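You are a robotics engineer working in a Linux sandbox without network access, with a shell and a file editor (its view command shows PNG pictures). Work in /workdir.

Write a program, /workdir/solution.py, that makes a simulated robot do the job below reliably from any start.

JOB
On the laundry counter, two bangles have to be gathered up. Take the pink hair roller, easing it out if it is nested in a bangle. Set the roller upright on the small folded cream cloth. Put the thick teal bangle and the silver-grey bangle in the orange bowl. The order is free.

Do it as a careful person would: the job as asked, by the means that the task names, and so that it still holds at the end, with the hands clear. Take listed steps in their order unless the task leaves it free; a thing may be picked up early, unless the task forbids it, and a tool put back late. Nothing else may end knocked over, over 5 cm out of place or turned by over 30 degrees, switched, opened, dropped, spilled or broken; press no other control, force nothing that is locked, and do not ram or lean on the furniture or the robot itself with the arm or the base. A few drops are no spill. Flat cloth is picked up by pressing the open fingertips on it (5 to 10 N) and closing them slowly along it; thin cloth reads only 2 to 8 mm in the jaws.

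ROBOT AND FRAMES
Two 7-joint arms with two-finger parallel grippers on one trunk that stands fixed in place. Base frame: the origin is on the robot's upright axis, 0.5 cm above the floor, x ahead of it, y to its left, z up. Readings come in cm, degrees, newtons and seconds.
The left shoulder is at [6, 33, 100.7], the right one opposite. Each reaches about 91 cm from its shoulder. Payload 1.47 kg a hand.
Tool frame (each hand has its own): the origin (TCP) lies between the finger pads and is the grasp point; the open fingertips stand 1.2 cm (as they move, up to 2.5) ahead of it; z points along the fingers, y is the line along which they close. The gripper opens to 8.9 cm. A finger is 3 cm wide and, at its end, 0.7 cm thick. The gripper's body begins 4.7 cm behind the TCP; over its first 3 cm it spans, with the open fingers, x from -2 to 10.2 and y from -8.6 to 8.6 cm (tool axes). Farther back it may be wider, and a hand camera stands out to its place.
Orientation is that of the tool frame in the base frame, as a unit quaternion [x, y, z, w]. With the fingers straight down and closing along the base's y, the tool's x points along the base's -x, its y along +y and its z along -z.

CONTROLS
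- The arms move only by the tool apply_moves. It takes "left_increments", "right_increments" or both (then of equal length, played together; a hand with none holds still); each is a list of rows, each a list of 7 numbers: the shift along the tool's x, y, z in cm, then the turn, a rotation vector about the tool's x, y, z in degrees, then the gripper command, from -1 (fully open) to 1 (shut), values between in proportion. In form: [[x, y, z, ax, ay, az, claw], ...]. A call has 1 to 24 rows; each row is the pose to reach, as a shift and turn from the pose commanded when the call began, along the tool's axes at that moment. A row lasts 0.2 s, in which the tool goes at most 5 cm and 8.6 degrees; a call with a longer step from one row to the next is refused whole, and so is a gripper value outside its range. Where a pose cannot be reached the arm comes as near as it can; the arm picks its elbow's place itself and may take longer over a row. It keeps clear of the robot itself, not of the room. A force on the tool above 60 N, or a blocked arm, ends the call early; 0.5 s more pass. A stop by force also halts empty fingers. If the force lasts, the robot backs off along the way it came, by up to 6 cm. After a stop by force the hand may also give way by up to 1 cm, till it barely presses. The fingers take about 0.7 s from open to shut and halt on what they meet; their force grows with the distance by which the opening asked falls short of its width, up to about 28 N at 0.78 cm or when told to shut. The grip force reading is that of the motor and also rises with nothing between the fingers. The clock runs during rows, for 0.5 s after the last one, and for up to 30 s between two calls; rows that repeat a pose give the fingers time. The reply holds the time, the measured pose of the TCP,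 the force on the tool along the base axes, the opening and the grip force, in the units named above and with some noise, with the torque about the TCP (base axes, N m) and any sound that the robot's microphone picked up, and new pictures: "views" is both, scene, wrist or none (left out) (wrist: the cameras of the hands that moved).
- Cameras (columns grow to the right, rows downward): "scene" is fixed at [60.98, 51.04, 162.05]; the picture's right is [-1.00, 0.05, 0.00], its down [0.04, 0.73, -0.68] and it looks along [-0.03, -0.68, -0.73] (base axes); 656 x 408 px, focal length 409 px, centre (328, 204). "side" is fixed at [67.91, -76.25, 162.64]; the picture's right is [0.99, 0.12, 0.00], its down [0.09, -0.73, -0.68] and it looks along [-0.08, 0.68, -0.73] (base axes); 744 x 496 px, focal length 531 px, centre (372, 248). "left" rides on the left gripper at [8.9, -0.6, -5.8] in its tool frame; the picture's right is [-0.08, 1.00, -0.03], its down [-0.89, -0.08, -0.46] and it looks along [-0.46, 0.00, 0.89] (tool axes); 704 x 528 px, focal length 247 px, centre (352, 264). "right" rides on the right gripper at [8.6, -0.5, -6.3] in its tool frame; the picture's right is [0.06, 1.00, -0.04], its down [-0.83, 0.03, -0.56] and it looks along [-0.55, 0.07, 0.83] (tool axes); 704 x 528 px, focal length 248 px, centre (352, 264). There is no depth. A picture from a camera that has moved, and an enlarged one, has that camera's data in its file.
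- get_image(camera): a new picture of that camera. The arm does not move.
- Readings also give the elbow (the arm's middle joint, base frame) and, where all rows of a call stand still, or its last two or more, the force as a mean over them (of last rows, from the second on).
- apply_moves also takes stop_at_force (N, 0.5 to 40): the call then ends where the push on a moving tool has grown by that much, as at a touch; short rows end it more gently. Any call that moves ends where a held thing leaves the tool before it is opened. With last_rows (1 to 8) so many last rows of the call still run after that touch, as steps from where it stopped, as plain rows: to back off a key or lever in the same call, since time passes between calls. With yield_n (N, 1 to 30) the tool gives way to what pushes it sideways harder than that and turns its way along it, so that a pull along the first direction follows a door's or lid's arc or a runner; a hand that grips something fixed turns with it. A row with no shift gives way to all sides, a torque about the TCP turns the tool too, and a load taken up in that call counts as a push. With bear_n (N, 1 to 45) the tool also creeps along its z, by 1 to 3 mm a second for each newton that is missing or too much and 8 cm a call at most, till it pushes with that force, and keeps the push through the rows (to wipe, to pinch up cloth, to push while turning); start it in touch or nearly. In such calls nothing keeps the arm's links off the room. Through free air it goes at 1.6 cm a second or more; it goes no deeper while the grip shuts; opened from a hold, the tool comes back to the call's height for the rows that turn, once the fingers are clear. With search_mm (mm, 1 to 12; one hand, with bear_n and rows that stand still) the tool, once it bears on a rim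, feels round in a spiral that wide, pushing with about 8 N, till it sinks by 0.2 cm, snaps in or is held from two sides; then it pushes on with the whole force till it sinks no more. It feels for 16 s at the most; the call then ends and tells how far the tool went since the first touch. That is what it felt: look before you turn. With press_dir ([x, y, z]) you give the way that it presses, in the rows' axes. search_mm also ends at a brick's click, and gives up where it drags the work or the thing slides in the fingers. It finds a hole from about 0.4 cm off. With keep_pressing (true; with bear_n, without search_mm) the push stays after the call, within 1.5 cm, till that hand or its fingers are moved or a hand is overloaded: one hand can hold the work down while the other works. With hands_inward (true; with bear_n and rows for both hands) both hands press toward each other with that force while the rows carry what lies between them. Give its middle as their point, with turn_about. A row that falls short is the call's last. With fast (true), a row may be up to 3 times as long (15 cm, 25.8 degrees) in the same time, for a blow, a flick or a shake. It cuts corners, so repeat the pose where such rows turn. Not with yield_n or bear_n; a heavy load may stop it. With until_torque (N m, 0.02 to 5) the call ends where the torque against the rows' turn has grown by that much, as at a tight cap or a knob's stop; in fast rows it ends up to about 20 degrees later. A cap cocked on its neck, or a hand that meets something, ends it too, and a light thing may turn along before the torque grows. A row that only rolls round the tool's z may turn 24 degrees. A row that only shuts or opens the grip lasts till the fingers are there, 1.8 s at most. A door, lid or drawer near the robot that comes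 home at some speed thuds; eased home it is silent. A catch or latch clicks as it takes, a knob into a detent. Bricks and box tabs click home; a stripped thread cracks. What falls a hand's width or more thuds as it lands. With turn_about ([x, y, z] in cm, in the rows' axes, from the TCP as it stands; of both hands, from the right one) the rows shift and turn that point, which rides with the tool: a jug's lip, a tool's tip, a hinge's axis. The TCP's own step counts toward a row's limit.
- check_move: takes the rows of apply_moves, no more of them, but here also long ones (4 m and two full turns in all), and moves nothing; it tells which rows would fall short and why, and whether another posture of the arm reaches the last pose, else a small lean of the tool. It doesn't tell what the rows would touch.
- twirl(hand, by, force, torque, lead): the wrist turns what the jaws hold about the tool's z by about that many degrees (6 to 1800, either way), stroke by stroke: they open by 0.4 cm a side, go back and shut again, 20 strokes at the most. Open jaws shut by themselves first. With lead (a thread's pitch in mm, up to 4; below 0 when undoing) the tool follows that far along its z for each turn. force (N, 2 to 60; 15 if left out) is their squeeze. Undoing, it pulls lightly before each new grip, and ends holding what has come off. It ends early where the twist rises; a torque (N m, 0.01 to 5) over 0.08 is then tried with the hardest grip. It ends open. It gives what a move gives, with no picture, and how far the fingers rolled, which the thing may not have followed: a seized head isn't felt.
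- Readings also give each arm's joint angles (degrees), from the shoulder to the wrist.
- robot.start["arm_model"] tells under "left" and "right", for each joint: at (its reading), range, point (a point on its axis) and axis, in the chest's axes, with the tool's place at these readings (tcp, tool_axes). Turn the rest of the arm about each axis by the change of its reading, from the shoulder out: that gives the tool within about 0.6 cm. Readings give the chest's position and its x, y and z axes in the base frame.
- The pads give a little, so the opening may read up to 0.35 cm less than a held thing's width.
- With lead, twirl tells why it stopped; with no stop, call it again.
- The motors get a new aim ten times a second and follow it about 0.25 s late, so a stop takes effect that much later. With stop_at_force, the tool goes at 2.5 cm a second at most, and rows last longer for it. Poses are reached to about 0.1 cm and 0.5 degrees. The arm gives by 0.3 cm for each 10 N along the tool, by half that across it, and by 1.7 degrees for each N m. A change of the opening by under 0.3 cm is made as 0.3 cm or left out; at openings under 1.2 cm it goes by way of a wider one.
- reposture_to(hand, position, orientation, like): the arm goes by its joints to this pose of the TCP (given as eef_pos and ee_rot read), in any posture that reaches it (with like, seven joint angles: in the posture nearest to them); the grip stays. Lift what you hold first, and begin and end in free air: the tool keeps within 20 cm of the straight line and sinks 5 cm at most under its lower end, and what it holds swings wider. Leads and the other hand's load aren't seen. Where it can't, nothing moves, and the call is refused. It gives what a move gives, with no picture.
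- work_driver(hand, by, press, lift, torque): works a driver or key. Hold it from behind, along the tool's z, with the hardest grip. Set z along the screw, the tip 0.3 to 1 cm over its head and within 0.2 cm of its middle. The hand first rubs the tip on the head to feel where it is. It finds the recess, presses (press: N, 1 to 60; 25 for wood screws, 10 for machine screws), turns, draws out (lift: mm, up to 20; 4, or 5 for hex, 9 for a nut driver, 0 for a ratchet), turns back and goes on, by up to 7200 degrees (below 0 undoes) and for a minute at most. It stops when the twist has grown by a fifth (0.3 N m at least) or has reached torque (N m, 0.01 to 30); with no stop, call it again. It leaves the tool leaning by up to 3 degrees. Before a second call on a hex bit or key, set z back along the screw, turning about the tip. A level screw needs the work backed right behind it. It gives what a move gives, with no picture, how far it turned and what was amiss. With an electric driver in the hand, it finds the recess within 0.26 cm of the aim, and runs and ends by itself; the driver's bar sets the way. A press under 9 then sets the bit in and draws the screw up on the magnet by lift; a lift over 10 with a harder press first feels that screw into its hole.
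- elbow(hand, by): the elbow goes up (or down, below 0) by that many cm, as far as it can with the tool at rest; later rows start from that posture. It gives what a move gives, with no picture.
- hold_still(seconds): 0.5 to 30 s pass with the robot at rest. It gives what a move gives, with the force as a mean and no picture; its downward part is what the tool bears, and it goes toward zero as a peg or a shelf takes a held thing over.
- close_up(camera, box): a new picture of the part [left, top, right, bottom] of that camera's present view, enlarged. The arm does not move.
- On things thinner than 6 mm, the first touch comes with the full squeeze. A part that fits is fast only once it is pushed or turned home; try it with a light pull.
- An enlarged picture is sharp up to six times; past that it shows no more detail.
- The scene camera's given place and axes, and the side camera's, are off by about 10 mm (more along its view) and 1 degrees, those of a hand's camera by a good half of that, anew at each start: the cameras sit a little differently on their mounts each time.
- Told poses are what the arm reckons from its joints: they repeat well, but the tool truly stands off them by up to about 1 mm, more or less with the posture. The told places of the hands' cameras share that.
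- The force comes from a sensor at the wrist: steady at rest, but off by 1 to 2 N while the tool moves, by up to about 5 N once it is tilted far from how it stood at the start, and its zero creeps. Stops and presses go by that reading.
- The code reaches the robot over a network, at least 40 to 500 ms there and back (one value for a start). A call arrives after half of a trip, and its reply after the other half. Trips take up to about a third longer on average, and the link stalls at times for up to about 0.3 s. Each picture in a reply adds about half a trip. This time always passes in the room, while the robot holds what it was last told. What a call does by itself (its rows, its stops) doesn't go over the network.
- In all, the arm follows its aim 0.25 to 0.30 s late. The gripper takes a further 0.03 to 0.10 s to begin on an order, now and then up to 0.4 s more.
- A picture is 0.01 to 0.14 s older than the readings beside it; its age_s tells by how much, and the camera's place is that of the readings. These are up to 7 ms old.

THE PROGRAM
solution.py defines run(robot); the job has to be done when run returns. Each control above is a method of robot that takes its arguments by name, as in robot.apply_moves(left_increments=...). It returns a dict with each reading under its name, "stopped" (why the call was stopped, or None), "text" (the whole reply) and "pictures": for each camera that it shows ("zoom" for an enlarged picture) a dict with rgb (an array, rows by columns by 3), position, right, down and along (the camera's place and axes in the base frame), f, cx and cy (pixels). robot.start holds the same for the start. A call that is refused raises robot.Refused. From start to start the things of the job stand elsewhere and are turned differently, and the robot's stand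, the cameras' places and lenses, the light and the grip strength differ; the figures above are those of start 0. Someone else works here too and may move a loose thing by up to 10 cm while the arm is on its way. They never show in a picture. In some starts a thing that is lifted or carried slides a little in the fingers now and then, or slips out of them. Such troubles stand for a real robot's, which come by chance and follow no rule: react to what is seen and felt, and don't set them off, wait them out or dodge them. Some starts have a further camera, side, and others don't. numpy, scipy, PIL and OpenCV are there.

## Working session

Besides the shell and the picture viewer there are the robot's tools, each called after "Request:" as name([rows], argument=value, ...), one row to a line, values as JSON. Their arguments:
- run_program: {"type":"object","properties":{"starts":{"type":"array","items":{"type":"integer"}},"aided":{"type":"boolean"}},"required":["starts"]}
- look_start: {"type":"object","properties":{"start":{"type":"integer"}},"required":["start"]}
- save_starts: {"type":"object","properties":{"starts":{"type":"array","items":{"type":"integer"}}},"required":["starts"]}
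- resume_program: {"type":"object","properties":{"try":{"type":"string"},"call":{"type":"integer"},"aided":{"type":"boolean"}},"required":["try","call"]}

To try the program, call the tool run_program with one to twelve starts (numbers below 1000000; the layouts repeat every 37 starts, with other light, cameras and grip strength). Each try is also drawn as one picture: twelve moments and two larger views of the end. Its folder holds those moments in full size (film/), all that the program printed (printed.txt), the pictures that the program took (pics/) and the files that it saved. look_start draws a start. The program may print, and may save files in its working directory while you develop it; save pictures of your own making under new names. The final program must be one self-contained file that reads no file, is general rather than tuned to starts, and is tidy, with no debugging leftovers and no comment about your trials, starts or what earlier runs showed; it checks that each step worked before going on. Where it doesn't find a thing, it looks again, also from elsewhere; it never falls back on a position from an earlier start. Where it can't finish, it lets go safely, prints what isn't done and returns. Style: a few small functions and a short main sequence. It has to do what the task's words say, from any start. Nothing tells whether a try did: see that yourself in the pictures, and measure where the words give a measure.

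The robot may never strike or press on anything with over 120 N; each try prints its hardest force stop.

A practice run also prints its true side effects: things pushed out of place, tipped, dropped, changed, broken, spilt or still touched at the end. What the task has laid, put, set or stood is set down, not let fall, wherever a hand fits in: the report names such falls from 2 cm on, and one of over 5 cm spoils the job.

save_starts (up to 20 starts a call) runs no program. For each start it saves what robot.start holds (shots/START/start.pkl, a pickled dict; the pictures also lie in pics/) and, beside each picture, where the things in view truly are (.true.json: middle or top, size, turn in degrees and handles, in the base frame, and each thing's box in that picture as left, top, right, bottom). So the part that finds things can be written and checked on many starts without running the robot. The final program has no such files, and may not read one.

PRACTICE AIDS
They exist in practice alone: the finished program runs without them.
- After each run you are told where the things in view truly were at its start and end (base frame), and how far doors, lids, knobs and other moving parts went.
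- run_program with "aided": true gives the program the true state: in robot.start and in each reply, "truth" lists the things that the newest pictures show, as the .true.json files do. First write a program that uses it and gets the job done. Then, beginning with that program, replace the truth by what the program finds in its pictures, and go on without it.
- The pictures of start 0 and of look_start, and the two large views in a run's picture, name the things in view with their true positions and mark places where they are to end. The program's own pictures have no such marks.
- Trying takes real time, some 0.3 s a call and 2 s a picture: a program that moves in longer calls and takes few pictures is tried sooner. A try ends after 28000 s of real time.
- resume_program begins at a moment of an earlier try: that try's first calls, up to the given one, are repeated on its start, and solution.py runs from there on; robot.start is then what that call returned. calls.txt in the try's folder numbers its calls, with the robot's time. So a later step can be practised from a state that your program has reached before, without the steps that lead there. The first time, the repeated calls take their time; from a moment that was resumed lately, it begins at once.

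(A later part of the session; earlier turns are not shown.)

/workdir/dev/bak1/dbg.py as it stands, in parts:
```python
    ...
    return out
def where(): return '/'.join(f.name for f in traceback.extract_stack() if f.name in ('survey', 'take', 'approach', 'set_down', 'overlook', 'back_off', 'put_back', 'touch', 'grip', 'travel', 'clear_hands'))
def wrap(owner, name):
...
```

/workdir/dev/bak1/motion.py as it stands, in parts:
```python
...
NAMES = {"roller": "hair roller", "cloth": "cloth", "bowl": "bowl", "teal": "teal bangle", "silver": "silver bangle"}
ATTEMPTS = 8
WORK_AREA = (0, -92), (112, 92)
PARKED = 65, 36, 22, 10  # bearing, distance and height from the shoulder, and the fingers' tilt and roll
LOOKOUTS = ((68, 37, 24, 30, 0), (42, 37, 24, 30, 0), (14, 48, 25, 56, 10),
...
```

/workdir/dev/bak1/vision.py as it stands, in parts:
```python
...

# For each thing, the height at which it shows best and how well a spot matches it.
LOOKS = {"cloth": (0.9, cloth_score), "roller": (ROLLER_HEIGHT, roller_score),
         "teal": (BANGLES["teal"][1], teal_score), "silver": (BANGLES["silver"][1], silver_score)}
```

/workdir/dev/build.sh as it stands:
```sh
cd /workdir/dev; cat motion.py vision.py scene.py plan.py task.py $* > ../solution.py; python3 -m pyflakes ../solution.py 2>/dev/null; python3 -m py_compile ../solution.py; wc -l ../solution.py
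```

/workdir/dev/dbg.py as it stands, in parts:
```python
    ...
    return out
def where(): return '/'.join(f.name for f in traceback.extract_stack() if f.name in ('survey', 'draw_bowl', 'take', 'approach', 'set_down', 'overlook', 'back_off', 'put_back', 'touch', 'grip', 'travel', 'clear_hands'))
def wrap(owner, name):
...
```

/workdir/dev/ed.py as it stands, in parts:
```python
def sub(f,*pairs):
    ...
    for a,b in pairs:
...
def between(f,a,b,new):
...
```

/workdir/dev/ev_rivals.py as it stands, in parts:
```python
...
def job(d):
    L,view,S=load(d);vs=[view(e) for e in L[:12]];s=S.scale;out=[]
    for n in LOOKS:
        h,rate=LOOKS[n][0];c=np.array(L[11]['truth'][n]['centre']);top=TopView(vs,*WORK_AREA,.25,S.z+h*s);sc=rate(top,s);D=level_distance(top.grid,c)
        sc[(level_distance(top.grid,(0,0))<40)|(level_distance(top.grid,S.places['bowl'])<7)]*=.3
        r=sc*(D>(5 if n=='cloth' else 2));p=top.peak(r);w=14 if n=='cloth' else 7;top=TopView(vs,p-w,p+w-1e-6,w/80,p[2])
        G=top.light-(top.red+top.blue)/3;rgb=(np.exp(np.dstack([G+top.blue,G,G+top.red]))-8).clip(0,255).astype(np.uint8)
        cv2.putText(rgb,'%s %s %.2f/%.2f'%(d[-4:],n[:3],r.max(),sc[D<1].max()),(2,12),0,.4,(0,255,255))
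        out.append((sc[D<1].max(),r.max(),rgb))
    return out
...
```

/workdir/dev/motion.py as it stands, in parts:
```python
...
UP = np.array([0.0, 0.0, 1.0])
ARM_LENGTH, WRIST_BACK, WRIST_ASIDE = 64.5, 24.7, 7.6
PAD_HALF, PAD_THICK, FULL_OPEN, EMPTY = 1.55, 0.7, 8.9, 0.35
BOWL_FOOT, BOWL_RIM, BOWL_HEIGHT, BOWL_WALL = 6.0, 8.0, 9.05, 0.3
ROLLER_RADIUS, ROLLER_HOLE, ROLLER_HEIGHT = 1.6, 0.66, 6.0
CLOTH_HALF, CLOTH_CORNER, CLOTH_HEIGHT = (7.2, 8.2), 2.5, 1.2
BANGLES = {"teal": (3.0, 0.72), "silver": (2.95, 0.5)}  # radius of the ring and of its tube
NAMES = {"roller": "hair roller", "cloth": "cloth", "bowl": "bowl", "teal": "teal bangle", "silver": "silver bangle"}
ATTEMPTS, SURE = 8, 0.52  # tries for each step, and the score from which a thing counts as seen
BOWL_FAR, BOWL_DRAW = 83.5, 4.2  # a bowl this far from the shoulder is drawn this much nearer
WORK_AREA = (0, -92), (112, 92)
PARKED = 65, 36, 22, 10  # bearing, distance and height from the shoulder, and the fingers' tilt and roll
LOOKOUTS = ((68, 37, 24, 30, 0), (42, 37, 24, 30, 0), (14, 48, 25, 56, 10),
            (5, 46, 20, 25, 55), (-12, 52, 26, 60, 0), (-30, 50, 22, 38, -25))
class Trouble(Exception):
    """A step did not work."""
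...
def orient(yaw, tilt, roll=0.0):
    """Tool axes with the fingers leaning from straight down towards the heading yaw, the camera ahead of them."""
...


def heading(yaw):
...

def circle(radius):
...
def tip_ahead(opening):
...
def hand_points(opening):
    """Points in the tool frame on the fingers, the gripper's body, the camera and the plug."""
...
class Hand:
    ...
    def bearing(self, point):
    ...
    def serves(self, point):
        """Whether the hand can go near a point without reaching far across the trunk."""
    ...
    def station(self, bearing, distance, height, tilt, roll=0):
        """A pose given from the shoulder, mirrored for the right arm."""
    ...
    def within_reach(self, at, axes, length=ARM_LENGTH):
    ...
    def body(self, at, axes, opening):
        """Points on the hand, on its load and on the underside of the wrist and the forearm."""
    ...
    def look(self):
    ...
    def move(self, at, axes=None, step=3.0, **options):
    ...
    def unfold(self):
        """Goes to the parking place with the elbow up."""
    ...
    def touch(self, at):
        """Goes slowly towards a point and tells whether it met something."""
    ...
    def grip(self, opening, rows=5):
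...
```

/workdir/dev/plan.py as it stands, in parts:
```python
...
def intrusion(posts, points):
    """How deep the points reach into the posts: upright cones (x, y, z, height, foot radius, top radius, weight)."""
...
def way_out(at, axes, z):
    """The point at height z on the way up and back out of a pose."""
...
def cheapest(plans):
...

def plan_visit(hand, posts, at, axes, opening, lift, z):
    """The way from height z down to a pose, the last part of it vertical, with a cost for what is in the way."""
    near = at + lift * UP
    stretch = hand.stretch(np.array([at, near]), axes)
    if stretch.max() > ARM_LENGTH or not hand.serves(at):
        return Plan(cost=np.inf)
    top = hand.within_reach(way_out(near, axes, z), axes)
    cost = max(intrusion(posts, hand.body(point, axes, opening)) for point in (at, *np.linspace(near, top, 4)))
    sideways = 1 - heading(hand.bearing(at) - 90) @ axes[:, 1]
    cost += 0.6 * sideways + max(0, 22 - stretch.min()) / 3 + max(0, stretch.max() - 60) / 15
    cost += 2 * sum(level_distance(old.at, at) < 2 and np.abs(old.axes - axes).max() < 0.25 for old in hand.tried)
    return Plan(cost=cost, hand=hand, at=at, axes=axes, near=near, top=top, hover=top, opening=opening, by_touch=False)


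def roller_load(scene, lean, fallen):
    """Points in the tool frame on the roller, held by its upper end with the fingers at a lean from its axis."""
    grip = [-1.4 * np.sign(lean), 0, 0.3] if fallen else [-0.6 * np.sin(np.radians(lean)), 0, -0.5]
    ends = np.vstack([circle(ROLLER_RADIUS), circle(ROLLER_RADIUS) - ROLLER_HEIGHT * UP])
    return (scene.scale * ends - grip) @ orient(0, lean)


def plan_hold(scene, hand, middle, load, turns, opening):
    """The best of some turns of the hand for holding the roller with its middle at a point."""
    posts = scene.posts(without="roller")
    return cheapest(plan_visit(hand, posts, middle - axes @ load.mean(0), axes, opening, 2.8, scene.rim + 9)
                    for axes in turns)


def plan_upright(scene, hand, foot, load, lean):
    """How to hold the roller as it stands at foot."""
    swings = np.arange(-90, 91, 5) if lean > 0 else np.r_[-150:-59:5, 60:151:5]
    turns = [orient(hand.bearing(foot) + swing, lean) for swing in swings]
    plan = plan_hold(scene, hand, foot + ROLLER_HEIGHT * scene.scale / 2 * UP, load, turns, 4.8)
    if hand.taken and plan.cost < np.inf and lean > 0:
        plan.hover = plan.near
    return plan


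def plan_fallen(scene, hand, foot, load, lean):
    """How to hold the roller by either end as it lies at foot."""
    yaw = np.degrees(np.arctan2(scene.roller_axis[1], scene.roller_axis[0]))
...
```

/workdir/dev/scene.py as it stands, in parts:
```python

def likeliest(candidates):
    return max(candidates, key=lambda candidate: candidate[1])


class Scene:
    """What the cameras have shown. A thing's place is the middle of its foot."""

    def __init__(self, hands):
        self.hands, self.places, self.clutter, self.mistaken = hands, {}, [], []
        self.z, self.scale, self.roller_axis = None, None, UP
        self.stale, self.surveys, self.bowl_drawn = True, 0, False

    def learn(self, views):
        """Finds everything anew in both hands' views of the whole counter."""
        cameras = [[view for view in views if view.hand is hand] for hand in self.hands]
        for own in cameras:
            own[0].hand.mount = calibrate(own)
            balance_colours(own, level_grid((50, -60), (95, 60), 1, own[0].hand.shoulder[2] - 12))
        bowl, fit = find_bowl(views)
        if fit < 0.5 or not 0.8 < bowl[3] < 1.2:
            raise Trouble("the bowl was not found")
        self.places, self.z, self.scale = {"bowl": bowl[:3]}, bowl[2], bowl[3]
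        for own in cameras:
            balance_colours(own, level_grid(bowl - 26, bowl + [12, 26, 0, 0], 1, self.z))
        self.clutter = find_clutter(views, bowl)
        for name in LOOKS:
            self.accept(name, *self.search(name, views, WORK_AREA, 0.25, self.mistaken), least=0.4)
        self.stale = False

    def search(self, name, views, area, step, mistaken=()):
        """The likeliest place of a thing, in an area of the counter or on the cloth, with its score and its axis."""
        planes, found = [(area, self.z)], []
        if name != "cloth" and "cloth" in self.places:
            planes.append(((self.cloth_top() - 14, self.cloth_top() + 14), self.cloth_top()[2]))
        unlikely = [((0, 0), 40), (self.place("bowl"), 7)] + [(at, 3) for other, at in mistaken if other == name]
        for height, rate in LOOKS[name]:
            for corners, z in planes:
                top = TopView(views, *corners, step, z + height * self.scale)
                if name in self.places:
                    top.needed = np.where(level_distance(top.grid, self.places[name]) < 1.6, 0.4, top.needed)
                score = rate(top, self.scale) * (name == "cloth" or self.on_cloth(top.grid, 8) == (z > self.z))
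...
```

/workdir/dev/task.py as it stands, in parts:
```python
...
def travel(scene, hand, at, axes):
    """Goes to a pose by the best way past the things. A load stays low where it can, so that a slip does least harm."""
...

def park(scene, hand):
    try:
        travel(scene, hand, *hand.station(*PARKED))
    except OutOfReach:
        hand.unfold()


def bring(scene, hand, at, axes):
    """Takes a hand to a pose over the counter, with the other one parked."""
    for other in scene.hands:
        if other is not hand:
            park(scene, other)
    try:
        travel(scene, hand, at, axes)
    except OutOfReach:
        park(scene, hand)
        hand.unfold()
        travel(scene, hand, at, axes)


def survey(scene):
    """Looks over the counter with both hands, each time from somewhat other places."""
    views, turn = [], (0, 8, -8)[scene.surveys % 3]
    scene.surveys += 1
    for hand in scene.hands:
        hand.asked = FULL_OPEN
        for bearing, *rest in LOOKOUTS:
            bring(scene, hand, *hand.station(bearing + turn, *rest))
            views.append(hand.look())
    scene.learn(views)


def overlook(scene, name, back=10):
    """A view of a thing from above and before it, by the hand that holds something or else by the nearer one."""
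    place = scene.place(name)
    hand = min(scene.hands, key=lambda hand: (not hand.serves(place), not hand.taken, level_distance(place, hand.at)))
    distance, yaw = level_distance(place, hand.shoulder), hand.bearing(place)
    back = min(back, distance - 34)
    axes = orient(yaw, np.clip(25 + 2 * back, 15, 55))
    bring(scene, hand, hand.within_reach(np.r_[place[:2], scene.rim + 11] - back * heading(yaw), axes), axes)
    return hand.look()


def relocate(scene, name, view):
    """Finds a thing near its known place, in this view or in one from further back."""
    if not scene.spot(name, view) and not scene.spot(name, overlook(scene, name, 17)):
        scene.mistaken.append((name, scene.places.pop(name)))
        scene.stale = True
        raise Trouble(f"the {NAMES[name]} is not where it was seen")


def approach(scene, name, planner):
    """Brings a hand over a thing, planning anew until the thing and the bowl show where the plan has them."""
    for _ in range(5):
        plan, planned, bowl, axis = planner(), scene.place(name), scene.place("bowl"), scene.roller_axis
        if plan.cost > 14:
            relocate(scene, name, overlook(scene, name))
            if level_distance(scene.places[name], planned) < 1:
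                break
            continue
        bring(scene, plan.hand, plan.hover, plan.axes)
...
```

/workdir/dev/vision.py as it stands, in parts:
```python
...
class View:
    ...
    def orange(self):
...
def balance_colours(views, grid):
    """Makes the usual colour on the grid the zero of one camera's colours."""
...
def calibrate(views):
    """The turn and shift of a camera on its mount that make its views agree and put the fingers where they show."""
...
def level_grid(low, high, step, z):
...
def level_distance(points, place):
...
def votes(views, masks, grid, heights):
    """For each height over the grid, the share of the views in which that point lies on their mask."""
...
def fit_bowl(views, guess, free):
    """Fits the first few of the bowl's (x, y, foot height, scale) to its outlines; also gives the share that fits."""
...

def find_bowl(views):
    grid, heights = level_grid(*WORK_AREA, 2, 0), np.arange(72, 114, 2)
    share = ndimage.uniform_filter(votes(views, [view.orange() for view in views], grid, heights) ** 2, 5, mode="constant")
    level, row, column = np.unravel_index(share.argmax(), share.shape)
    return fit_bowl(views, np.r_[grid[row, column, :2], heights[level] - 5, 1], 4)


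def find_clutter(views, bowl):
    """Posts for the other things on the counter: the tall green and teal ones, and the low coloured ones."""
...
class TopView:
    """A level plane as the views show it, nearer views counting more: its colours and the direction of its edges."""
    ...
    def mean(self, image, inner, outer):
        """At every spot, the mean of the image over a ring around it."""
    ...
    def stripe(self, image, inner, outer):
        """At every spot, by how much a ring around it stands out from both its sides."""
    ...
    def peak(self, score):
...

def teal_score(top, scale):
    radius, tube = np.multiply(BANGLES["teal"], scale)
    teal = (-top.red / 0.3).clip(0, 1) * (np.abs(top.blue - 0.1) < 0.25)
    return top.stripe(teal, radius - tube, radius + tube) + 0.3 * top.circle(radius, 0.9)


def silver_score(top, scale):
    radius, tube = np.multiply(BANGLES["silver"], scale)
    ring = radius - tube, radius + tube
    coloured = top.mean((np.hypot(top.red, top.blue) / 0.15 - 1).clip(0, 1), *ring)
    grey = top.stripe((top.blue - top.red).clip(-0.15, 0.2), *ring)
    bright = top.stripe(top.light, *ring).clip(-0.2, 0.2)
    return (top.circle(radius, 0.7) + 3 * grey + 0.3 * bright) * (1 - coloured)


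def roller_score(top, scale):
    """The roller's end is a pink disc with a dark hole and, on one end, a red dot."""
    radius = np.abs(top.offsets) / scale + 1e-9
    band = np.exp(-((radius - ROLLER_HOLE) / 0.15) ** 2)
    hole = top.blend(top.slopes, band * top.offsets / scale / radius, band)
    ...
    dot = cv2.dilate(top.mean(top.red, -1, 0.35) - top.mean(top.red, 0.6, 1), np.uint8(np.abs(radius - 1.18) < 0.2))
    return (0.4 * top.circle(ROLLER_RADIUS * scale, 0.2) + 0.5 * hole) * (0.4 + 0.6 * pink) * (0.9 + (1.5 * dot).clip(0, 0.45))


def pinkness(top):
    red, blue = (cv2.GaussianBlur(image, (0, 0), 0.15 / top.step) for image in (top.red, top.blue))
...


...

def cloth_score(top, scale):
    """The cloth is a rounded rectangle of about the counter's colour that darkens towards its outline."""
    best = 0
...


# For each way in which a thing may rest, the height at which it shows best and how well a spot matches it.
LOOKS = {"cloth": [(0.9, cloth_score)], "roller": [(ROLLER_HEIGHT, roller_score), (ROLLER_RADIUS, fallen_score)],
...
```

```bash
cd /workdir/dev && mkdir -p bak2 && cp motion.py vision.py scene.py plan.py task.py dbg.py bak2/
grep -h "search bowl 12" ../runs/01*/trace.txt | sed 's/.*score //' | cut -c1-4 | sort | uniq -c | head -5
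python3 - <<'E'
from ed import *
between('vision.py','def pinkness','def cloth_score','')
between('vision.py','def silver_score','def roller_score','''def silver_score(top, scale):
    """The silver bangle has two round edges, is a little bluer than the counter and has no strong colour."""
    radius, tube = np.multiply(BANGLES["silver"], scale)
    edges = (top.circle(radius - 0.55, 0.5) + top.circle(radius + 0.55, 0.5)) / 2
    grey = top.stripe((top.blue - top.red).clip(-0.15, 0.2), radius - tube, radius + tube)
    plain = top.mean((2 - np.hypot(top.red, top.blue) / 0.15).clip(0, 1), -1, radius + tube)
    return (edges + 4 * grey.clip(-0.1, 0.06)) * plain


''')
between('vision.py','# For each way in which',None,'''# For each thing, the height at which it shows best and how well a spot matches it.
LOOKS = {"cloth": (0.9, cloth_score), "roller": (ROLLER_HEIGHT, roller_score),
         "teal": (BANGLES["teal"][1], teal_score), "silver": (BANGLES["silver"][1], silver_score)}
''')
sub('vision.py',
('''    share = ndimage.uniform_filter(votes(views, [view.orange() for view in views], grid, heights) ** 2, 5, mode="constant")
''','''    share = votes(views, [view.orange() for view in views], grid, heights)
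    share = ndimage.uniform_filter(share ** 2, 5, mode="constant")
'''),
('''    return (0.4 * top.circle(ROLLER_RADIUS * scale, 0.2) + 0.5 * hole) * (0.4 + 0.6 * pink) * (0.9 + (1.5 * dot).clip(0, 0.45))
''','''    shape = 0.4 * top.circle(ROLLER_RADIUS * scale, 0.2) + 0.5 * hole
    return shape * (0.4 + 0.6 * pink) * (0.9 + (1.5 * dot).clip(0, 0.45))
'''),
("The roller's end is a pink disc with a dark hole and, on one end, a red dot.","The top of the upright roller is a pink disc with a dark hole and a red dot."),
('def teal_score(top, scale):\n','def teal_score(top, scale):\n    """The teal bangle is a ring that is much less red than what is in and around it."""\n'),
('def find_bowl(views):\n','def find_bowl(views):\n    """Fits the bowl, starting from the space that most views show as orange."""\n'))
open('scene.py','w').write('''

def likeliest(candidates):
    return max(candidates, key=lambda candidate: candidate[1])


class Scene:
    """What the cameras have shown. A thing's place is the middle of its foot, and z is the counter's height."""

    def __init__(self, hands):
        self.hands, self.places, self.clutter = hands, {}, []
        self.z = self.scale = None
        self.mistaken = []  # names and places where a closer look did not show the thing
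        self.stale, self.surveys, self.bowl_drawn = True, 0, False

    def learn(self, views):
        """Finds everything anew in both hands' views of the whole counter."""
        cameras = [[view for view in views if view.hand is hand] for hand in self.hands]
        for own in cameras:
            own[0].hand.mount = calibrate(own)
            balance_colours(own, level_grid((50, -60), (95, 60), 1, own[0].hand.shoulder[2] - 12))
        bowl, fit = find_bowl(views)
        if fit < 0.7 or not 0.8 < bowl[3] < 1.2:
            raise Trouble("the bowl has not been found")
        self.places, self.z, self.scale = {"bowl": bowl[:3]}, bowl[2], bowl[3]
        for own in cameras:
            balance_colours(own, level_grid(bowl - 26, bowl + [12, 26, 0, 0], 1, self.z))
        self.clutter = find_clutter(views, bowl)
        for name in LOOKS:
            place, score = self.search(name, views, WORK_AREA, 0.25, self.mistaken)
            if score > LIKELY:
                self.places[name] = place
        self.stale = False

    def search(self, name, views, area, step, mistaken=()):
        """The likeliest place of a thing, in an area of the counter or on the cloth, and its score."""
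        (height, rate), planes, found = LOOKS[name], [(area, self.z)], []
        if name != "cloth" and "cloth" in self.places:
            planes.append(((self.cloth_top() - 14, self.cloth_top() + 14), self.cloth_top()[2]))
        doubts = [((0, 0), 40, 0.3), (self.place("bowl"), 7, 0.3)]
        doubts += [(place, 3, 0.7) for other, place in mistaken if other == name]
        for corners, z in planes:
            top = TopView(views, *corners, step, z + height * self.scale)
            if name in self.places:
                top.needed = np.where(level_distance(top.grid, self.places[name]) < 1.6, 0.4, top.needed)
            score = rate(top, self.scale) * (name == "cloth" or self.on_cloth(top.grid, 8) == (z > self.z))
            for place, radius, factor in doubts:
                score[level_distance(top.grid, place) < radius] *= factor
            found.append((np.r_[top.peak(score)[:2], z], score.max()))
        return likeliest(found)

    def spot(self, name, view):
        """Looks for a thing around its known place; if it shows, updates that place and returns True."""
        old = self.place(name)
        if name == "bowl":
            guesses = [old] + [old + 7 * heading(yaw) for yaw in range(0, 360, 90)]
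            place, fit = likeliest(fit_bowl([view], np.r_[guess, self.scale], 2) for guess in guesses)
            found = fit > 0.75
        else:
            reach, step = (24, 0.25) if name == "cloth" else (17, 0.125)
            place, score = self.search(name, [view], (old - reach, old + reach), step)
            found = score > SURE
        if found:
            self.places[name] = place[:3]
        return found

    def in_bowl(self, name, view):
        """Whether a view into the bowl shows a bangle: teal as a ring that is not red, silver as a thin bright one."""
        bowl, (radius, tube) = self.place("bowl"), np.multiply(BANGLES[name], self.scale)
        for height in (0.7, 2, 3.3):
            top = TopView([view], bowl - 10, bowl + 10, 0.2, self.z + height, past_bowl=False)
            shine = (ndimage.white_tophat(top.light, 8) / 0.25 - 0.3).clip(0, 1) * (top.red > 0)
            sign = shine if name == "silver" else 2.0 * (top.red < 0.1)
            share = top.mean(sign, radius - 0.8 * tube, radius + 0.6 * tube)
            if share[level_distance(top.grid, bowl) < 5].max() > 0.66:
                return True
        return False

    def place(self, name):
        if name not in self.places:
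            self.stale = True
            raise Trouble(f"the {NAMES[name]} has not been found")
        return self.places[name]

    def holder(self):
        return next((hand for hand in self.hands if hand.taken), None)

    def on_cloth(self, points, within=4.0):
        return level_distance(points, self.places.get("cloth", (0, 0))) < within * self.scale

    def cloth_top(self):
        return self.place("cloth") + CLOTH_HEIGHT * self.scale * UP

    @property
    def rim(self):
        return self.z + BOWL_HEIGHT * self.scale

    def bowl_surface(self, points, margin):
        """The height that points must keep to stay over the bowl's floor and a margin off its wall."""
        foot, rim = np.multiply([BOWL_FOOT, BOWL_RIM], self.scale) - BOWL_WALL - margin
        return np.interp(level_distance(points, self.place("bowl")), [foot, rim, rim + 2, rim + 2.2],
                         [self.z + BOWL_WALL, self.rim + margin, self.rim + margin, self.z])

    def posts(self, without=None):
        """The counter and what stands on it, as posts to keep clear of."""
        if self.z is None:
            return []
        shapes = {"bowl": np.multiply([BOWL_HEIGHT, BOWL_FOOT, BOWL_RIM], self.scale) + 0.8,
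                  "roller": (ROLLER_HEIGHT * self.scale + 2, 2.8, 2.8)}
        own = [(*self.places[name], *shapes[name], 3) for name in shapes if name in self.places and name != without]
        return [(60, 0, self.z - 10.2, 10, 200, 200, 3), *own, *self.clutter]
''')
sub('motion.py',('ATTEMPTS, SURE = 8, 0.52  # tries for each step, and the score from which a thing counts as seen\n',
'ATTEMPTS = 8\nLIKELY, SURE = 0.4, 0.52  # the scores from which a spot is worth a closer look, and from which it is the thing\n'))
between('plan.py','def plan_visit',None,'''def plan_visit(hand, posts, at, axes, opening, lift, z):
    """The way from top, at height z, by near, a lift over the pose, down to it; with a cost for what is in the way."""
    near = at + lift * UP
    stretch = hand.stretch(np.array([at, near]), axes)
    if stretch.max() > ARM_LENGTH or not hand.serves(at):
        return Plan(cost=np.inf)
    top = hand.within_reach(way_out(near, axes, z), axes)
    cost = max(intrusion(posts, hand.body(point, axes, opening)) for point in (at, *np.linspace(near, top, 4)))
    sideways = 1 - heading(hand.bearing(at) - 90) @ axes[:, 1]
    repeats = sum(level_distance(old.at, at) < 2 and np.abs(old.axes - axes).max() < 0.25 for old in hand.tried)
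    cost += 0.6 * sideways + 2 * repeats + max(0, 22 - stretch.min()) / 3 + max(0, stretch.max() - 60) / 15
    return Plan(cost=cost, hand=hand, at=at, axes=axes, near=near, top=top, hover=top, opening=opening)


def plan_roller(scene, hand, foot, tilt):
    """How to hold the roller by its upper end as it stands at foot."""
    posts, plans = scene.posts(without="roller"), []
    for yaw in hand.bearing(foot) + np.arange(-90, 91, 5):
        at = foot + (ROLLER_HEIGHT * scene.scale - 0.5) * UP - 0.6 * np.sin(np.radians(tilt)) * heading(yaw)
        plans.append(plan_visit(hand, posts, at, orient(yaw, tilt), 4.8, 2.8, scene.rim + 9))
    plan = cheapest(plans)
    if plan.cost < np.inf:
        ends = [foot + scene.scale * (circle(ROLLER_RADIUS) + height * UP) for height in (0, ROLLER_HEIGHT)]
        plan.load, plan.width = (np.vstack(ends) - plan.at) @ plan.axes, 2 * ROLLER_RADIUS * scene.scale
        plan.tilt, plan.hover = tilt, plan.near if hand.taken else plan.top
    return plan


def plan_roller_move(scene):
    """How to take the roller so that the same hand, tilted the same, can stand it on the cloth."""
    plans = []
    for hand, tilt in itertools.product(scene.hands, range(20, 66, 5)):
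        plans.append(plan_roller(scene, hand, scene.place("roller"), tilt))
        plans[-1].cost += plan_roller(scene, hand, scene.cloth_top(), tilt).cost + abs(tilt - 28) / 25
    return cheapest(plans)


def plan_pinch(scene, hand, name):
    """How to pinch a bangle's wall with the fingertips' lower corners, which cannot wedge in its hole."""
    radius, tube = np.multiply(BANGLES[name], scene.scale)
    centre, opening, posts, plans = scene.place(name), 2 * tube + 2.0, scene.posts(), []
    for tilt, turn, side in itertools.product(range(30, 61, 5), range(-90, 91, 6), (1, -1)):
        yaw, slope = hand.bearing(centre) + turn, np.tan(np.radians(tilt))
        axes = orient(yaw, tilt)
        corner = centre + side * (radius - 0.1) * axes[:, 1] - heading(yaw) * tube * (1 / slope - slope) / 2
        at = corner - axes @ [-PAD_HALF, 0, tip_ahead(opening)]
        plans.append(plan_visit(hand, posts, at, axes, opening, 2.5, scene.rim + 6))
        plans[-1].cost += abs(tilt - 40) / 15
    plan = cheapest(plans)
    if plan.cost < np.inf:
        plan.load, plan.width = (centre + tube * UP + circle(radius) - plan.at) @ plan.axes, 2 * tube
    return plan


def plan_lay(scene, hand, name, load):
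    """The pose that brings a held bangle (load: its points in the tool frame) lowest in the bowl."""
    tube, bowl, posts = BANGLES[name][1] * scene.scale, scene.place("bowl"), scene.posts(without="bowl")
    opening, yaw, best = 2 * tube + 1.2, hand.bearing(bowl), Plan(cost=np.inf)
    spots = bowl + level_grid((-7, -3), (4.1, 3.1), 0.5, 0).reshape(-1, 3) @ orient(yaw, 0).T
    for tilt, turn, roll in itertools.product(range(20, 60, 3), (0, -20, 20), range(-60, 61, 12)):
        axes = orient(yaw + turn, tilt, roll)
        at = spots[hand.stretch(spots + 7 * UP, axes) < ARM_LENGTH + 1]
        if not len(at) or not hand.serves(bowl):
            continue
        parts, ring = hand_points(opening) @ axes.T, load @ axes.T - tube * UP
        hand_z = (scene.bowl_surface(at[:, None] + parts, 0.45) - parts[:, 2]).max(1)
        at[:, 2] = np.maximum(hand_z, (scene.bowl_surface(at[:, None] + ring, tube + 0.2) - ring[:, 2]).max(1))
        top = way_out(at, axes, scene.rim + 2.5 - ring[:, 2].min())
        gaps = at[:, 2:] + ring[:, 2] - bowl[2] - BOWL_WALL
        usable = (np.maximum(hand.stretch(at, axes), hand.stretch(top, axes)) < ARM_LENGTH) & (gaps.mean(1) < 4.6)
        costs = np.where(usable, gaps.mean(1) + gaps.min(1) / 2 + (abs(roll) + abs(turn)) / 200, np.inf)
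        cost, at, top, hand_z = (values[costs.argmin()] for values in (costs, at, top, hand_z))
        if cost < best.cost:
            cost += max(intrusion(posts, hand.body(point, axes, opening)) for point in np.linspace(at, top, 3))
            deepest, near = way_out(at, axes, np.array([max(hand_z, at[2] - 0.5), at[2] + 3]))
            plan = Plan(cost=cost, hand=hand, at=deepest, axes=axes, near=near, top=top, hover=top, opening=opening)
            best = cheapest([best, plan])
    return best


def plan_bangle_move(scene, name):
    """How to take a bangle so that the same hand can lay it in the bowl."""
    plans = [plan_pinch(scene, hand, name) for hand in scene.hands]
    for plan in plans:
        if plan.cost < np.inf:
            plan.cost += plan_lay(scene, plan.hand, name, plan.load).cost
    return cheapest(plans)


def plan_rim(scene, hand):
    """How to hold the bowl by a side of its rim, with the pads along its wall."""
    bowl, posts, plans = scene.place("bowl"), scene.posts(without="bowl"), []
    flare = np.arctan2(BOWL_RIM - BOWL_FOOT, BOWL_HEIGHT)
    for tilt, turn, side in itertools.product(range(35, 66, 5), range(-40, 41, 10), (1, -1)):
        yaw = hand.bearing(bowl) + turn
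        axes = Rotation.from_rotvec(-side * flare * heading(yaw)).as_matrix() @ orient(yaw, tilt)
        at = np.r_[bowl[:2], scene.rim + 0.5] + (BOWL_RIM * scene.scale - 0.1) * heading(yaw + side * 93)
        plans.append(plan_visit(hand, posts, at, axes, 3.4, 3.5, scene.rim + 9))
        plans[-1].cost += abs(tilt - 45) / 40
    return Plan(**vars(cheapest(plans)), width=2 * BOWL_WALL)
''')
between('task.py','def survey',None,'''def survey(scene):
    """Looks over the counter with both hands, each time from somewhat other places."""
    views, turn = [], (0, 8, -8)[scene.surveys % 3]
    scene.surveys += 1
    if scene.surveys == 1:
        for hand in sorted(scene.hands, key=lambda hand: -hand.outward * hand.at[1]):
            hand.unfold()
    for hand in scene.hands:
        hand.asked = FULL_OPEN
        for bearing, *rest in LOOKOUTS:
            bring(scene, hand, *hand.station(bearing + turn, *rest))
            views.append(hand.look())
    scene.learn(views)


def overlook(scene, name, back=10):
    """A view of a thing from above and before it, by the hand that holds something or else by the nearer one."""
    place = scene.place(name)
    hand = min(scene.hands, key=lambda hand: (not hand.serves(place), not hand.taken, level_distance(place, hand.at)))
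    distance, yaw = level_distance(place, hand.shoulder), hand.bearing(place)
    back = min(back, distance - 34)
    axes = orient(yaw, np.clip(25 + 2 * back, 15, 55))
    bring(scene, hand, hand.within_reach(np.r_[place[:2], scene.rim + 11] - back * heading(yaw), axes), axes)
    return hand.look()


def relocate(scene, name, view):
    """Finds a thing near its known place, in this view or in one from further back."""
    if not scene.spot(name, view) and not scene.spot(name, overlook(scene, name, 17)):
        scene.mistaken.append((name, scene.places.pop(name)))
        scene.stale = True
        raise Trouble(f"the {NAMES[name]} is not where it was seen")


def approach(scene, name, planner):
    """Brings a hand over a thing, planning anew until the thing and the bowl show where the plan has them."""
    for _ in range(5):
        plan, planned, bowl = planner(), scene.place(name), scene.place("bowl")
        if plan.cost > WORST_COST:
            relocate(scene, name, overlook(scene, name))
            if level_distance(scene.places[name], planned) < 1:
                break
            continue
        bring(scene, plan.hand, plan.hover, plan.axes)
        view = plan.hand.look()
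        if name != "bowl":
            scene.spot("bowl", view)
        relocate(scene, name, view)
        shift = scene.places[name] - planned
        if np.linalg.norm(shift) < (2 if name == "cloth" else 0.4) and level_distance(scene.places["bowl"], bowl) < 1:
            if name != "cloth":
                plan.at, plan.near = plan.at + shift, plan.near + shift
            bring(scene, plan.hand, plan.hover, plan.axes)
            return plan
    scene.stale = True
    raise Trouble(f"there is no clear way to the {NAMES[name]}")


# ---------------------------------------------------------------- handling things

def grasp(scene, name, planner):
    """Shuts a hand on a thing and returns the plan that it went by."""
    plan = approach(scene, name, planner)
    hand, known = plan.hand, dict(scene.places)
    hand.tried.append(plan)
    hand.grip(plan.opening, 2)
    hand.move(plan.near, stop_at_force=5)
    view = hand.look()
    scene.spot("bowl", view)
    if not scene.spot(name, view) or any(level_distance(scene.places[key], known[key]) > 0.9 for key in known):
        raise Trouble(f"the {NAMES[name]} or the bowl does not show where it was")
    if name not in BANGLES:
        hand.move(plan.at, step=0.5, stop_at_force=4)
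    elif not hand.touch(plan.at - 1.2 * UP) or hand.at[2] > plan.at[2] + 0.65:
        raise Trouble(f"the fingers did not meet the counter at the {NAMES[name]}")
    plan.at = hand.at
    hand.grip(0)
    if not max(plan.width - 0.6, 0.1) < hand.opening < plan.width + 0.9:
        raise Trouble(f"the grip missed the {NAMES[name]}")
    return plan


def take(scene, name, planner):
    """Eases a thing straight up and returns the hand that holds it."""
    plan = grasp(scene, name, planner)
    plan.hand.taken = plan
    del scene.places[name]
    plan.hand.move(plan.near, step=0.5)
    return plan.hand


def let_go(hand, plan, shift=0):
    hand.taken = None
    hand.grip(plan.opening)
    hand.move(plan.near + shift, step=0.6)
    hand.move(plan.top + shift, step=2)


def set_down(hand, plan, slack):
    """Lowers what a hand holds till it touches or is slack under the plan's pose, lets go of it and leaves."""
    hand.move(plan.near, stop_at_force=4)
    if hand.opening < EMPTY:
        raise Trouble(f"the {hand.side} hand has lost its load")
    hand.touch(plan.at - slack * UP)
    let_go(hand, plan)


def put_back(scene):
    hand = scene.holder()
    if hand:
        bring(scene, hand, hand.taken.top, hand.taken.axes)
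        set_down(hand, hand.taken, 0.3)


def back_off(scene):
    """After trouble: finds out whether a hand still holds its load, and raises it clear of the things."""
    for hand in scene.hands:
        if hand.taken:
            hand.grip(0)
            if hand.opening < EMPTY:
                hand.taken = None
        if not hand.taken and hand.asked == 0:
            hand.grip(hand.opening + 1.5)
        if scene.z is not None and hand.at[2] < scene.rim + 2:
            hand.move(hand.within_reach(hand.at + 2.5 * UP, hand.axes), step=0.6)
            hand.move(hand.within_reach(way_out(hand.at, hand.axes, scene.rim + 9), hand.axes), step=2)


# ---------------------------------------------------------------- the job

def stand_roller(scene, name):
    if scene.holder() or not scene.on_cloth(scene.place(name)):
        hand = scene.holder() or take(scene, name, lambda: plan_roller_move(scene))
        plan = approach(scene, "cloth", lambda: plan_roller(scene, hand, scene.cloth_top(), hand.taken.tilt))
        set_down(hand, plan, 1.5)
        scene.places[name] = scene.cloth_top()
    view = overlook(scene, "cloth")
    relocate(scene, "cloth", view)
    relocate(scene, name, view)
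    if not scene.on_cloth(scene.place(name)):
        raise Trouble("the roller does not stand on the cloth")


def draw_bowl(scene):
    """Slides a far bowl a little nearer, where there is room, so that a hand can reach down into it."""
    bowl = scene.place("bowl")
    hand = min(scene.hands, key=lambda hand: level_distance(bowl, hand.shoulder))
    shift = -BOWL_DRAW * heading(hand.bearing(bowl))
    room = all(level_distance(place, bowl + shift) > (16 if name == "cloth" else 12) * scene.scale
               for name, place in scene.places.items() if name != "bowl")
    if room and level_distance(bowl, hand.shoulder) > BOWL_FAR:
        scene.bowl_drawn = True
        plan = grasp(scene, "bowl", lambda: plan_rim(scene, hand))
        hand.move(plan.at + shift, step=0.4, stop_at_force=10)
        scene.places["bowl"] = scene.places["bowl"] + shift
        let_go(hand, plan, shift)


def stow_bangle(scene, name):
    if name in scene.places and not scene.bowl_drawn:
        draw_bowl(scene)
    if scene.holder() or name in scene.places:
        hand = scene.holder() or take(scene, name, lambda: plan_bangle_move(scene, name))
        set_down(hand, approach(scene, "bowl", lambda: plan_lay(scene, hand, name, hand.taken.load)), 0)
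        if scene.in_bowl(name, hand.look()):
            return
    view = overlook(scene, "bowl", 7)
    if not scene.spot("bowl", view) or not scene.in_bowl(name, view):
        scene.stale = True
        raise Trouble(f"the {NAMES[name]} does not show in the bowl")


def persist(robot, scene, step, name):
    """Tries a step until it has worked, a few times at most, and tells whether it has."""
    for attempt in range(ATTEMPTS):
        try:
            back_off(scene)
            if scene.stale or attempt % 4 == 3 or (attempt == 0 and scene.holder()):
                put_back(scene)
                survey(scene)
            step(scene, name)
            return True
        except (Trouble, robot.Refused) as trouble:
            print("Trouble:", trouble)
    return False


def clear_hands(robot, scene):
    for action in (back_off, put_back, park_hands):
        try:
            action(scene)
        except (Trouble, robot.Refused) as trouble:
            print("Trouble in clearing the hands:", trouble)


def run(robot):
    scene, done = Scene([Hand(robot, "left"), Hand(robot, "right")]), {}
    for name in ("roller", "teal", "silver", "roller"):  # the roller again, to see that it still stands
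        done[name] = persist(robot, scene, stow_bangle if name in BANGLES else stand_roller, name)
    clear_hands(robot, scene)
    for name, worked in done.items():
        goal = "in the bowl" if name in BANGLES else "upright on the cloth"
        print(f"The {NAMES[name]} is {goal}." if worked else f"NOT DONE: the {NAMES[name]} has not been seen {goal}.")
''')
between('task.py','def park(','def survey','''def park(scene, hand):
    try:
        travel(scene, hand, *hand.station(*PARKED))
    except OutOfReach:
        hand.unfold()


def park_hands(scene, but=None):
    for hand in scene.hands:
        if hand is not but:
            park(scene, hand)


def bring(scene, hand, at, axes):
    """Takes a hand to a pose over the counter, with the other one parked."""
    park_hands(scene, but=hand)
    try:
        travel(scene, hand, at, axes)
    except OutOfReach:
        park(scene, hand)
        hand.unfold()
        travel(scene, hand, at, axes)


''')
import shutil;shutil.copy('bak1/dbg.py','dbg.py');sub('dbg.py',("('survey', 'take',","('survey', 'draw_bowl', 'take',"))
E
sed -i 's/LOOKS\[n\]\[0\]/LOOKS[n]/' ev_rivals.py; sh build.sh; awk 'length>120{print FILENAME": "FNR": "length}' ../solution.py
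```

```text
      1 0.92
      6 0.94
      4 0.95
      9 0.96
     13 0.97
944 ../solution.py
```

```bash
cd /workdir/dev && cat build.sh && ls && cat motion.py
```

```text
cd /workdir/dev; cat motion.py vision.py scene.py plan.py task.py $* > ../solution.py; python3 -m pyflakes ../solution.py 2>/dev/null; python3 -m py_compile ../solution.py; wc -l ../solution.py
aided.py
bak1
bak2
base0.py
brief.sh
build.sh
calib.pkl
calib0.py
calib1.py
calib2.py
cfg.py
common.py
data.py
dbg.py
drop.py
ed.py
ev_bowl.py
ev_cal.py
ev_find.py
ev_parts.py
ev_plan.py
ev_rivals.py
falls.py
handshape.py
layouts.pkl
m1.jpg
m2.jpg
m3.jpg
m_cloth.jpg
m_roller.jpg
m_silver.jpg
matches.pkl
mk_cloth.py
mk_roller.py
mk_silver.py
mk_silver2.py
mont.py
motion.py
motion_aided.py
mount.pkl
mount_sift.pkl
off.py
ortho0.py
plan.py
reach.py
scene.py
scene0.py
show.py
stats.py
sum.py
t.py
task.py
vision.py
vision_old.py
vision_v1.py
"""Stands the pink hair roller on the cream cloth and lays both bangles in the orange bowl.

Lengths are in cm and angles in degrees. The things' sizes are nominal; their scale is measured on the bowl.
"""
import functools
import itertools
from types import SimpleNamespace as Plan

import cv2
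import numpy as np
from scipy import ndimage
from scipy.optimize import least_squares
from scipy.spatial.transform import Rotation

UP = np.array([0.0, 0.0, 1.0])
ARM_LENGTH, WRIST_BACK, WRIST_ASIDE = 64.5, 24.7, 7.6
PAD_HALF, PAD_THICK, FULL_OPEN, EMPTY = 1.55, 0.7, 8.9, 0.35
BOWL_FOOT, BOWL_RIM, BOWL_HEIGHT, BOWL_WALL = 6.0, 8.0, 9.05, 0.3
ROLLER_RADIUS, ROLLER_HOLE, ROLLER_HEIGHT = 1.6, 0.66, 6.0
CLOTH_HALF, CLOTH_CORNER, CLOTH_HEIGHT = (7.2, 8.2), 2.5, 1.2
BANGLES = {"teal": (3.0, 0.72), "silver": (2.95, 0.5)}  # radius of the ring and of its tube
NAMES = {"roller": "hair roller", "cloth": "cloth", "bowl": "bowl", "teal": "teal bangle", "silver": "silver bangle"}
ATTEMPTS = 8
LIKELY, SURE = 0.4, 0.52  # the scores from which a spot is worth a closer look, and from which it is the thing
BOWL_FAR, BOWL_DRAW = 83.5, 4.2  # a bowl this far from the shoulder is drawn this much nearer
WORK_AREA = (0, -92), (112, 92)
PARKED = 65, 36, 22, 10  # bearing, distance and height from the shoulder, and the fingers' tilt and roll
LOOKOUTS = ((68, 37, 24, 30, 0), (42, 37, 24, 30, 0), (14, 48, 25, 56, 10),
            (5, 46, 20, 25, 55), (-12, 52, 26, 60, 0), (-30, 50, 22, 38, -25))


class Trouble(Exception):
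    """A step did not work."""


class OutOfReach(Trouble):
    """A hand fell short of a pose without meeting anything."""


# ---------------------------------------------------------------- the hands

def orient(yaw, tilt, roll=0.0):
    """Tool axes with the fingers leaning from straight down towards the heading yaw, the camera ahead of them."""
    return (Rotation.from_euler("ZYX", [yaw, -tilt, 180], degrees=True)
            * Rotation.from_euler("z", roll, degrees=True)).as_matrix()


def heading(yaw):
    return np.array([np.cos(np.radians(yaw)), np.sin(np.radians(yaw)), 0])


def circle(radius):
    return radius * np.array([heading(yaw) for yaw in range(0, 360, 24)])


def tip_ahead(opening):
    return np.sqrt(5.5 ** 2 - (opening / 2 - 0.9) ** 2) - 3.0


def box_edges(*spans):
    axes = [np.linspace(low, high, int((high - low) / 1.2) + 2) for low, high in spans]
    points = np.array(list(itertools.product(*axes)))
    return points[sum(np.isin(points[:, i], axes[i][[0, -1]]).astype(int) for i in range(3)) > 1]


@functools.lru_cache
def finger_parts(opening):
    """Points in the tool frame on each finger's pad, its back and its links."""
    half, tip = opening / 2, tip_ahead(opening)
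    knuckle = np.interp(opening, [0, 5, FULL_OPEN], [5.5, 7.5, 8.7]), -3.9 - 0.35 * opening
    links = [np.linspace([x, half + 2, tip - 4.5], [x / 2, *knuckle], 5) for x in (-1.4, 1.4)]
    links += [np.linspace([x, *knuckle], [x, 5.2, knuckle[1] - 2.2], 4) for x in (-0.7, 0.7)]
    finger = [box_edges((-PAD_HALF, PAD_HALF), (half, half + PAD_THICK), (tip - 4.2, tip)),
              box_edges((-0.85, 0.85), (half + PAD_THICK, half + 1.4), (tip - 4.5, tip - 0.8)),
              np.vstack(links + [(x, half, tip - 4.2) for x in (-1.4, 1.4)])]
    return finger + [part * [1, -1, 1] for part in finger]


@functools.lru_cache
def hand_points(opening):
    """Points in the tool frame on the fingers, the gripper's body, the camera and the plug."""
    body = [(a * x * (1.85 - 0.13 * z), b * y * (4.6 if z > -5 else 5.2), z) for z in np.arange(-4.8, -16, -1.0)
            for x, y in ((1, 0), (1, 0.5), (0.85, 0.92), (0.5, 1)) for a in (1, -1) for b in (1, -1)]
    camera, plug = box_edges((7.5, 11.5), (-2, 2), (-10.2, -6)), box_edges((-5.6, -3.2), (-1.6, 1.6), (-12.1, -8.4))
    return np.vstack([*finger_parts(opening), body, camera, plug])


class Hand:
    def __init__(self, robot, side):
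        self.robot, self.side, self.outward = robot, side, 1 if side == "left" else -1
        self.shoulder = np.add(robot.start["chest position"], robot.start["arm_model"][side]["point"][1])
        self.mount = np.zeros(6)  # how its camera is turned and shifted from the told pose
        self.tint = np.zeros(2)  # the counter's colour in that camera
        self.asked = FULL_OPEN
        self.taken = None  # the plan by which it took what it holds
        self.tried = []  # the plans by which it has gone for things
        self.note(robot.start)

    def note(self, reply):
        self.at = np.array(reply[self.side + "_eef_pos"])
        self.axes = Rotation.from_quat(reply[self.side + "_ee_rot"]).as_matrix()
        self.opening = reply[self.side + "_gripper_width"]
        return reply.get("stopped")

    def bearing(self, point):
        return np.degrees(np.arctan2(point[1] - self.shoulder[1], point[0] - self.shoulder[0]))

    def serves(self, point):
        """Whether the hand can go near a point without reaching far across the trunk."""
        return self.outward * self.bearing(point) > -62 and np.linalg.norm((point - self.shoulder)[:2]) < 96

    def station(self, bearing, distance, height, tilt, roll=0):
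        """A pose given from the shoulder, mirrored for the right arm."""
        yaw = self.outward * bearing
        return self.shoulder + distance * heading(yaw) + height * UP, orient(yaw, tilt, self.outward * roll)

    def wrist(self, at, axes):
        arm = at - WRIST_BACK * axes[:, 2] - self.shoulder
        aside = arm - np.multiply.outer(arm @ axes[:, 2], axes[:, 2])
        return self.shoulder + arm - WRIST_ASIDE * aside / np.linalg.norm(aside, axis=-1, keepdims=True)

    def stretch(self, at, axes):
        return np.linalg.norm(self.wrist(at, axes) - self.shoulder, axis=-1)

    def within_reach(self, at, axes, length=ARM_LENGTH):
        for _ in range(4):
            at = at - heading(self.bearing(at)) * max(0, self.stretch(at, axes) - length)
        return at

    def loads(self):
        return [self.taken.load] if self.taken else []

    def body(self, at, axes, opening):
        """Points on the hand, on its load and on the underside of the wrist and the forearm."""
        wrist = self.wrist(at, axes)
        line = np.vstack([at - np.outer([19, 23, 27], axes[:, 2]), np.linspace(wrist, self.shoulder, 25)[:8]])
        under = [line + side * axes[:, 1] - 4.6 * UP for side in (-5, -2, 2, 5)]
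        return np.vstack([at + np.vstack([hand_points(opening), *self.loads()]) @ axes.T, *under])

    def look(self):
        return View(self, self.robot.get_image(camera=self.side)["pictures"][self.side])

    def play(self, rows, **options):
        return self.note(self.robot.apply_moves(**{self.side + "_increments": np.asarray(rows).tolist()}, **options))

    def glide(self, at, axes, step, **options):
        """Goes straight towards a pose, by at most step in a row, and gives the reason if it was stopped."""
        for _ in range(5):
            shift = (at - self.at) @ self.axes
            turn = Rotation.from_matrix(self.axes.T @ axes).as_rotvec(degrees=True)
            count = int(max(np.linalg.norm(shift) / step, np.linalg.norm(turn) / 7.5)) + 1
            stopped = self.play([[*shift * k / count, *turn * k / count, 1 - 2 * self.asked / FULL_OPEN]
                                 for k in range(1, min(count, 24) + 1)], **options)
            if stopped or count <= 24:
                break
        return stopped

    def move(self, at, axes=None, step=3.0, **options):
        axes = self.axes if axes is None else axes
        stopped = self.glide(at, axes, step, **options)
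        if stopped:
            raise Trouble(f"the {self.side} hand was stopped: {stopped}")
        if np.linalg.norm(at - self.at) > 1.0 or np.abs(axes - self.axes).max() > 0.1:
            raise OutOfReach(f"the {self.side} hand fell short")

    def unfold(self):
        """Goes to the parking place with the elbow up."""
        at, axes = self.station(*PARKED)
        self.note(self.robot.reposture_to(hand=self.side, position=at.tolist(), like=[-65, 0, 0, 70, 0, 100, 0],
                                          orientation=Rotation.from_matrix(axes).as_quat().tolist()))

    def touch(self, at):
        """Goes slowly towards a point and tells whether it met something."""
        return bool(self.glide(at, self.axes, 0.15, stop_at_force=3))

    def grip(self, opening, rows=5):
        widths = np.linspace(self.opening, opening, rows + 1)[1:].clip(0, FULL_OPEN)
        self.asked = opening
        self.play([[0, 0, 0, 0, 0, 0, 1 - 2 * width / FULL_OPEN] for width in [*widths, widths[-1]]])
```

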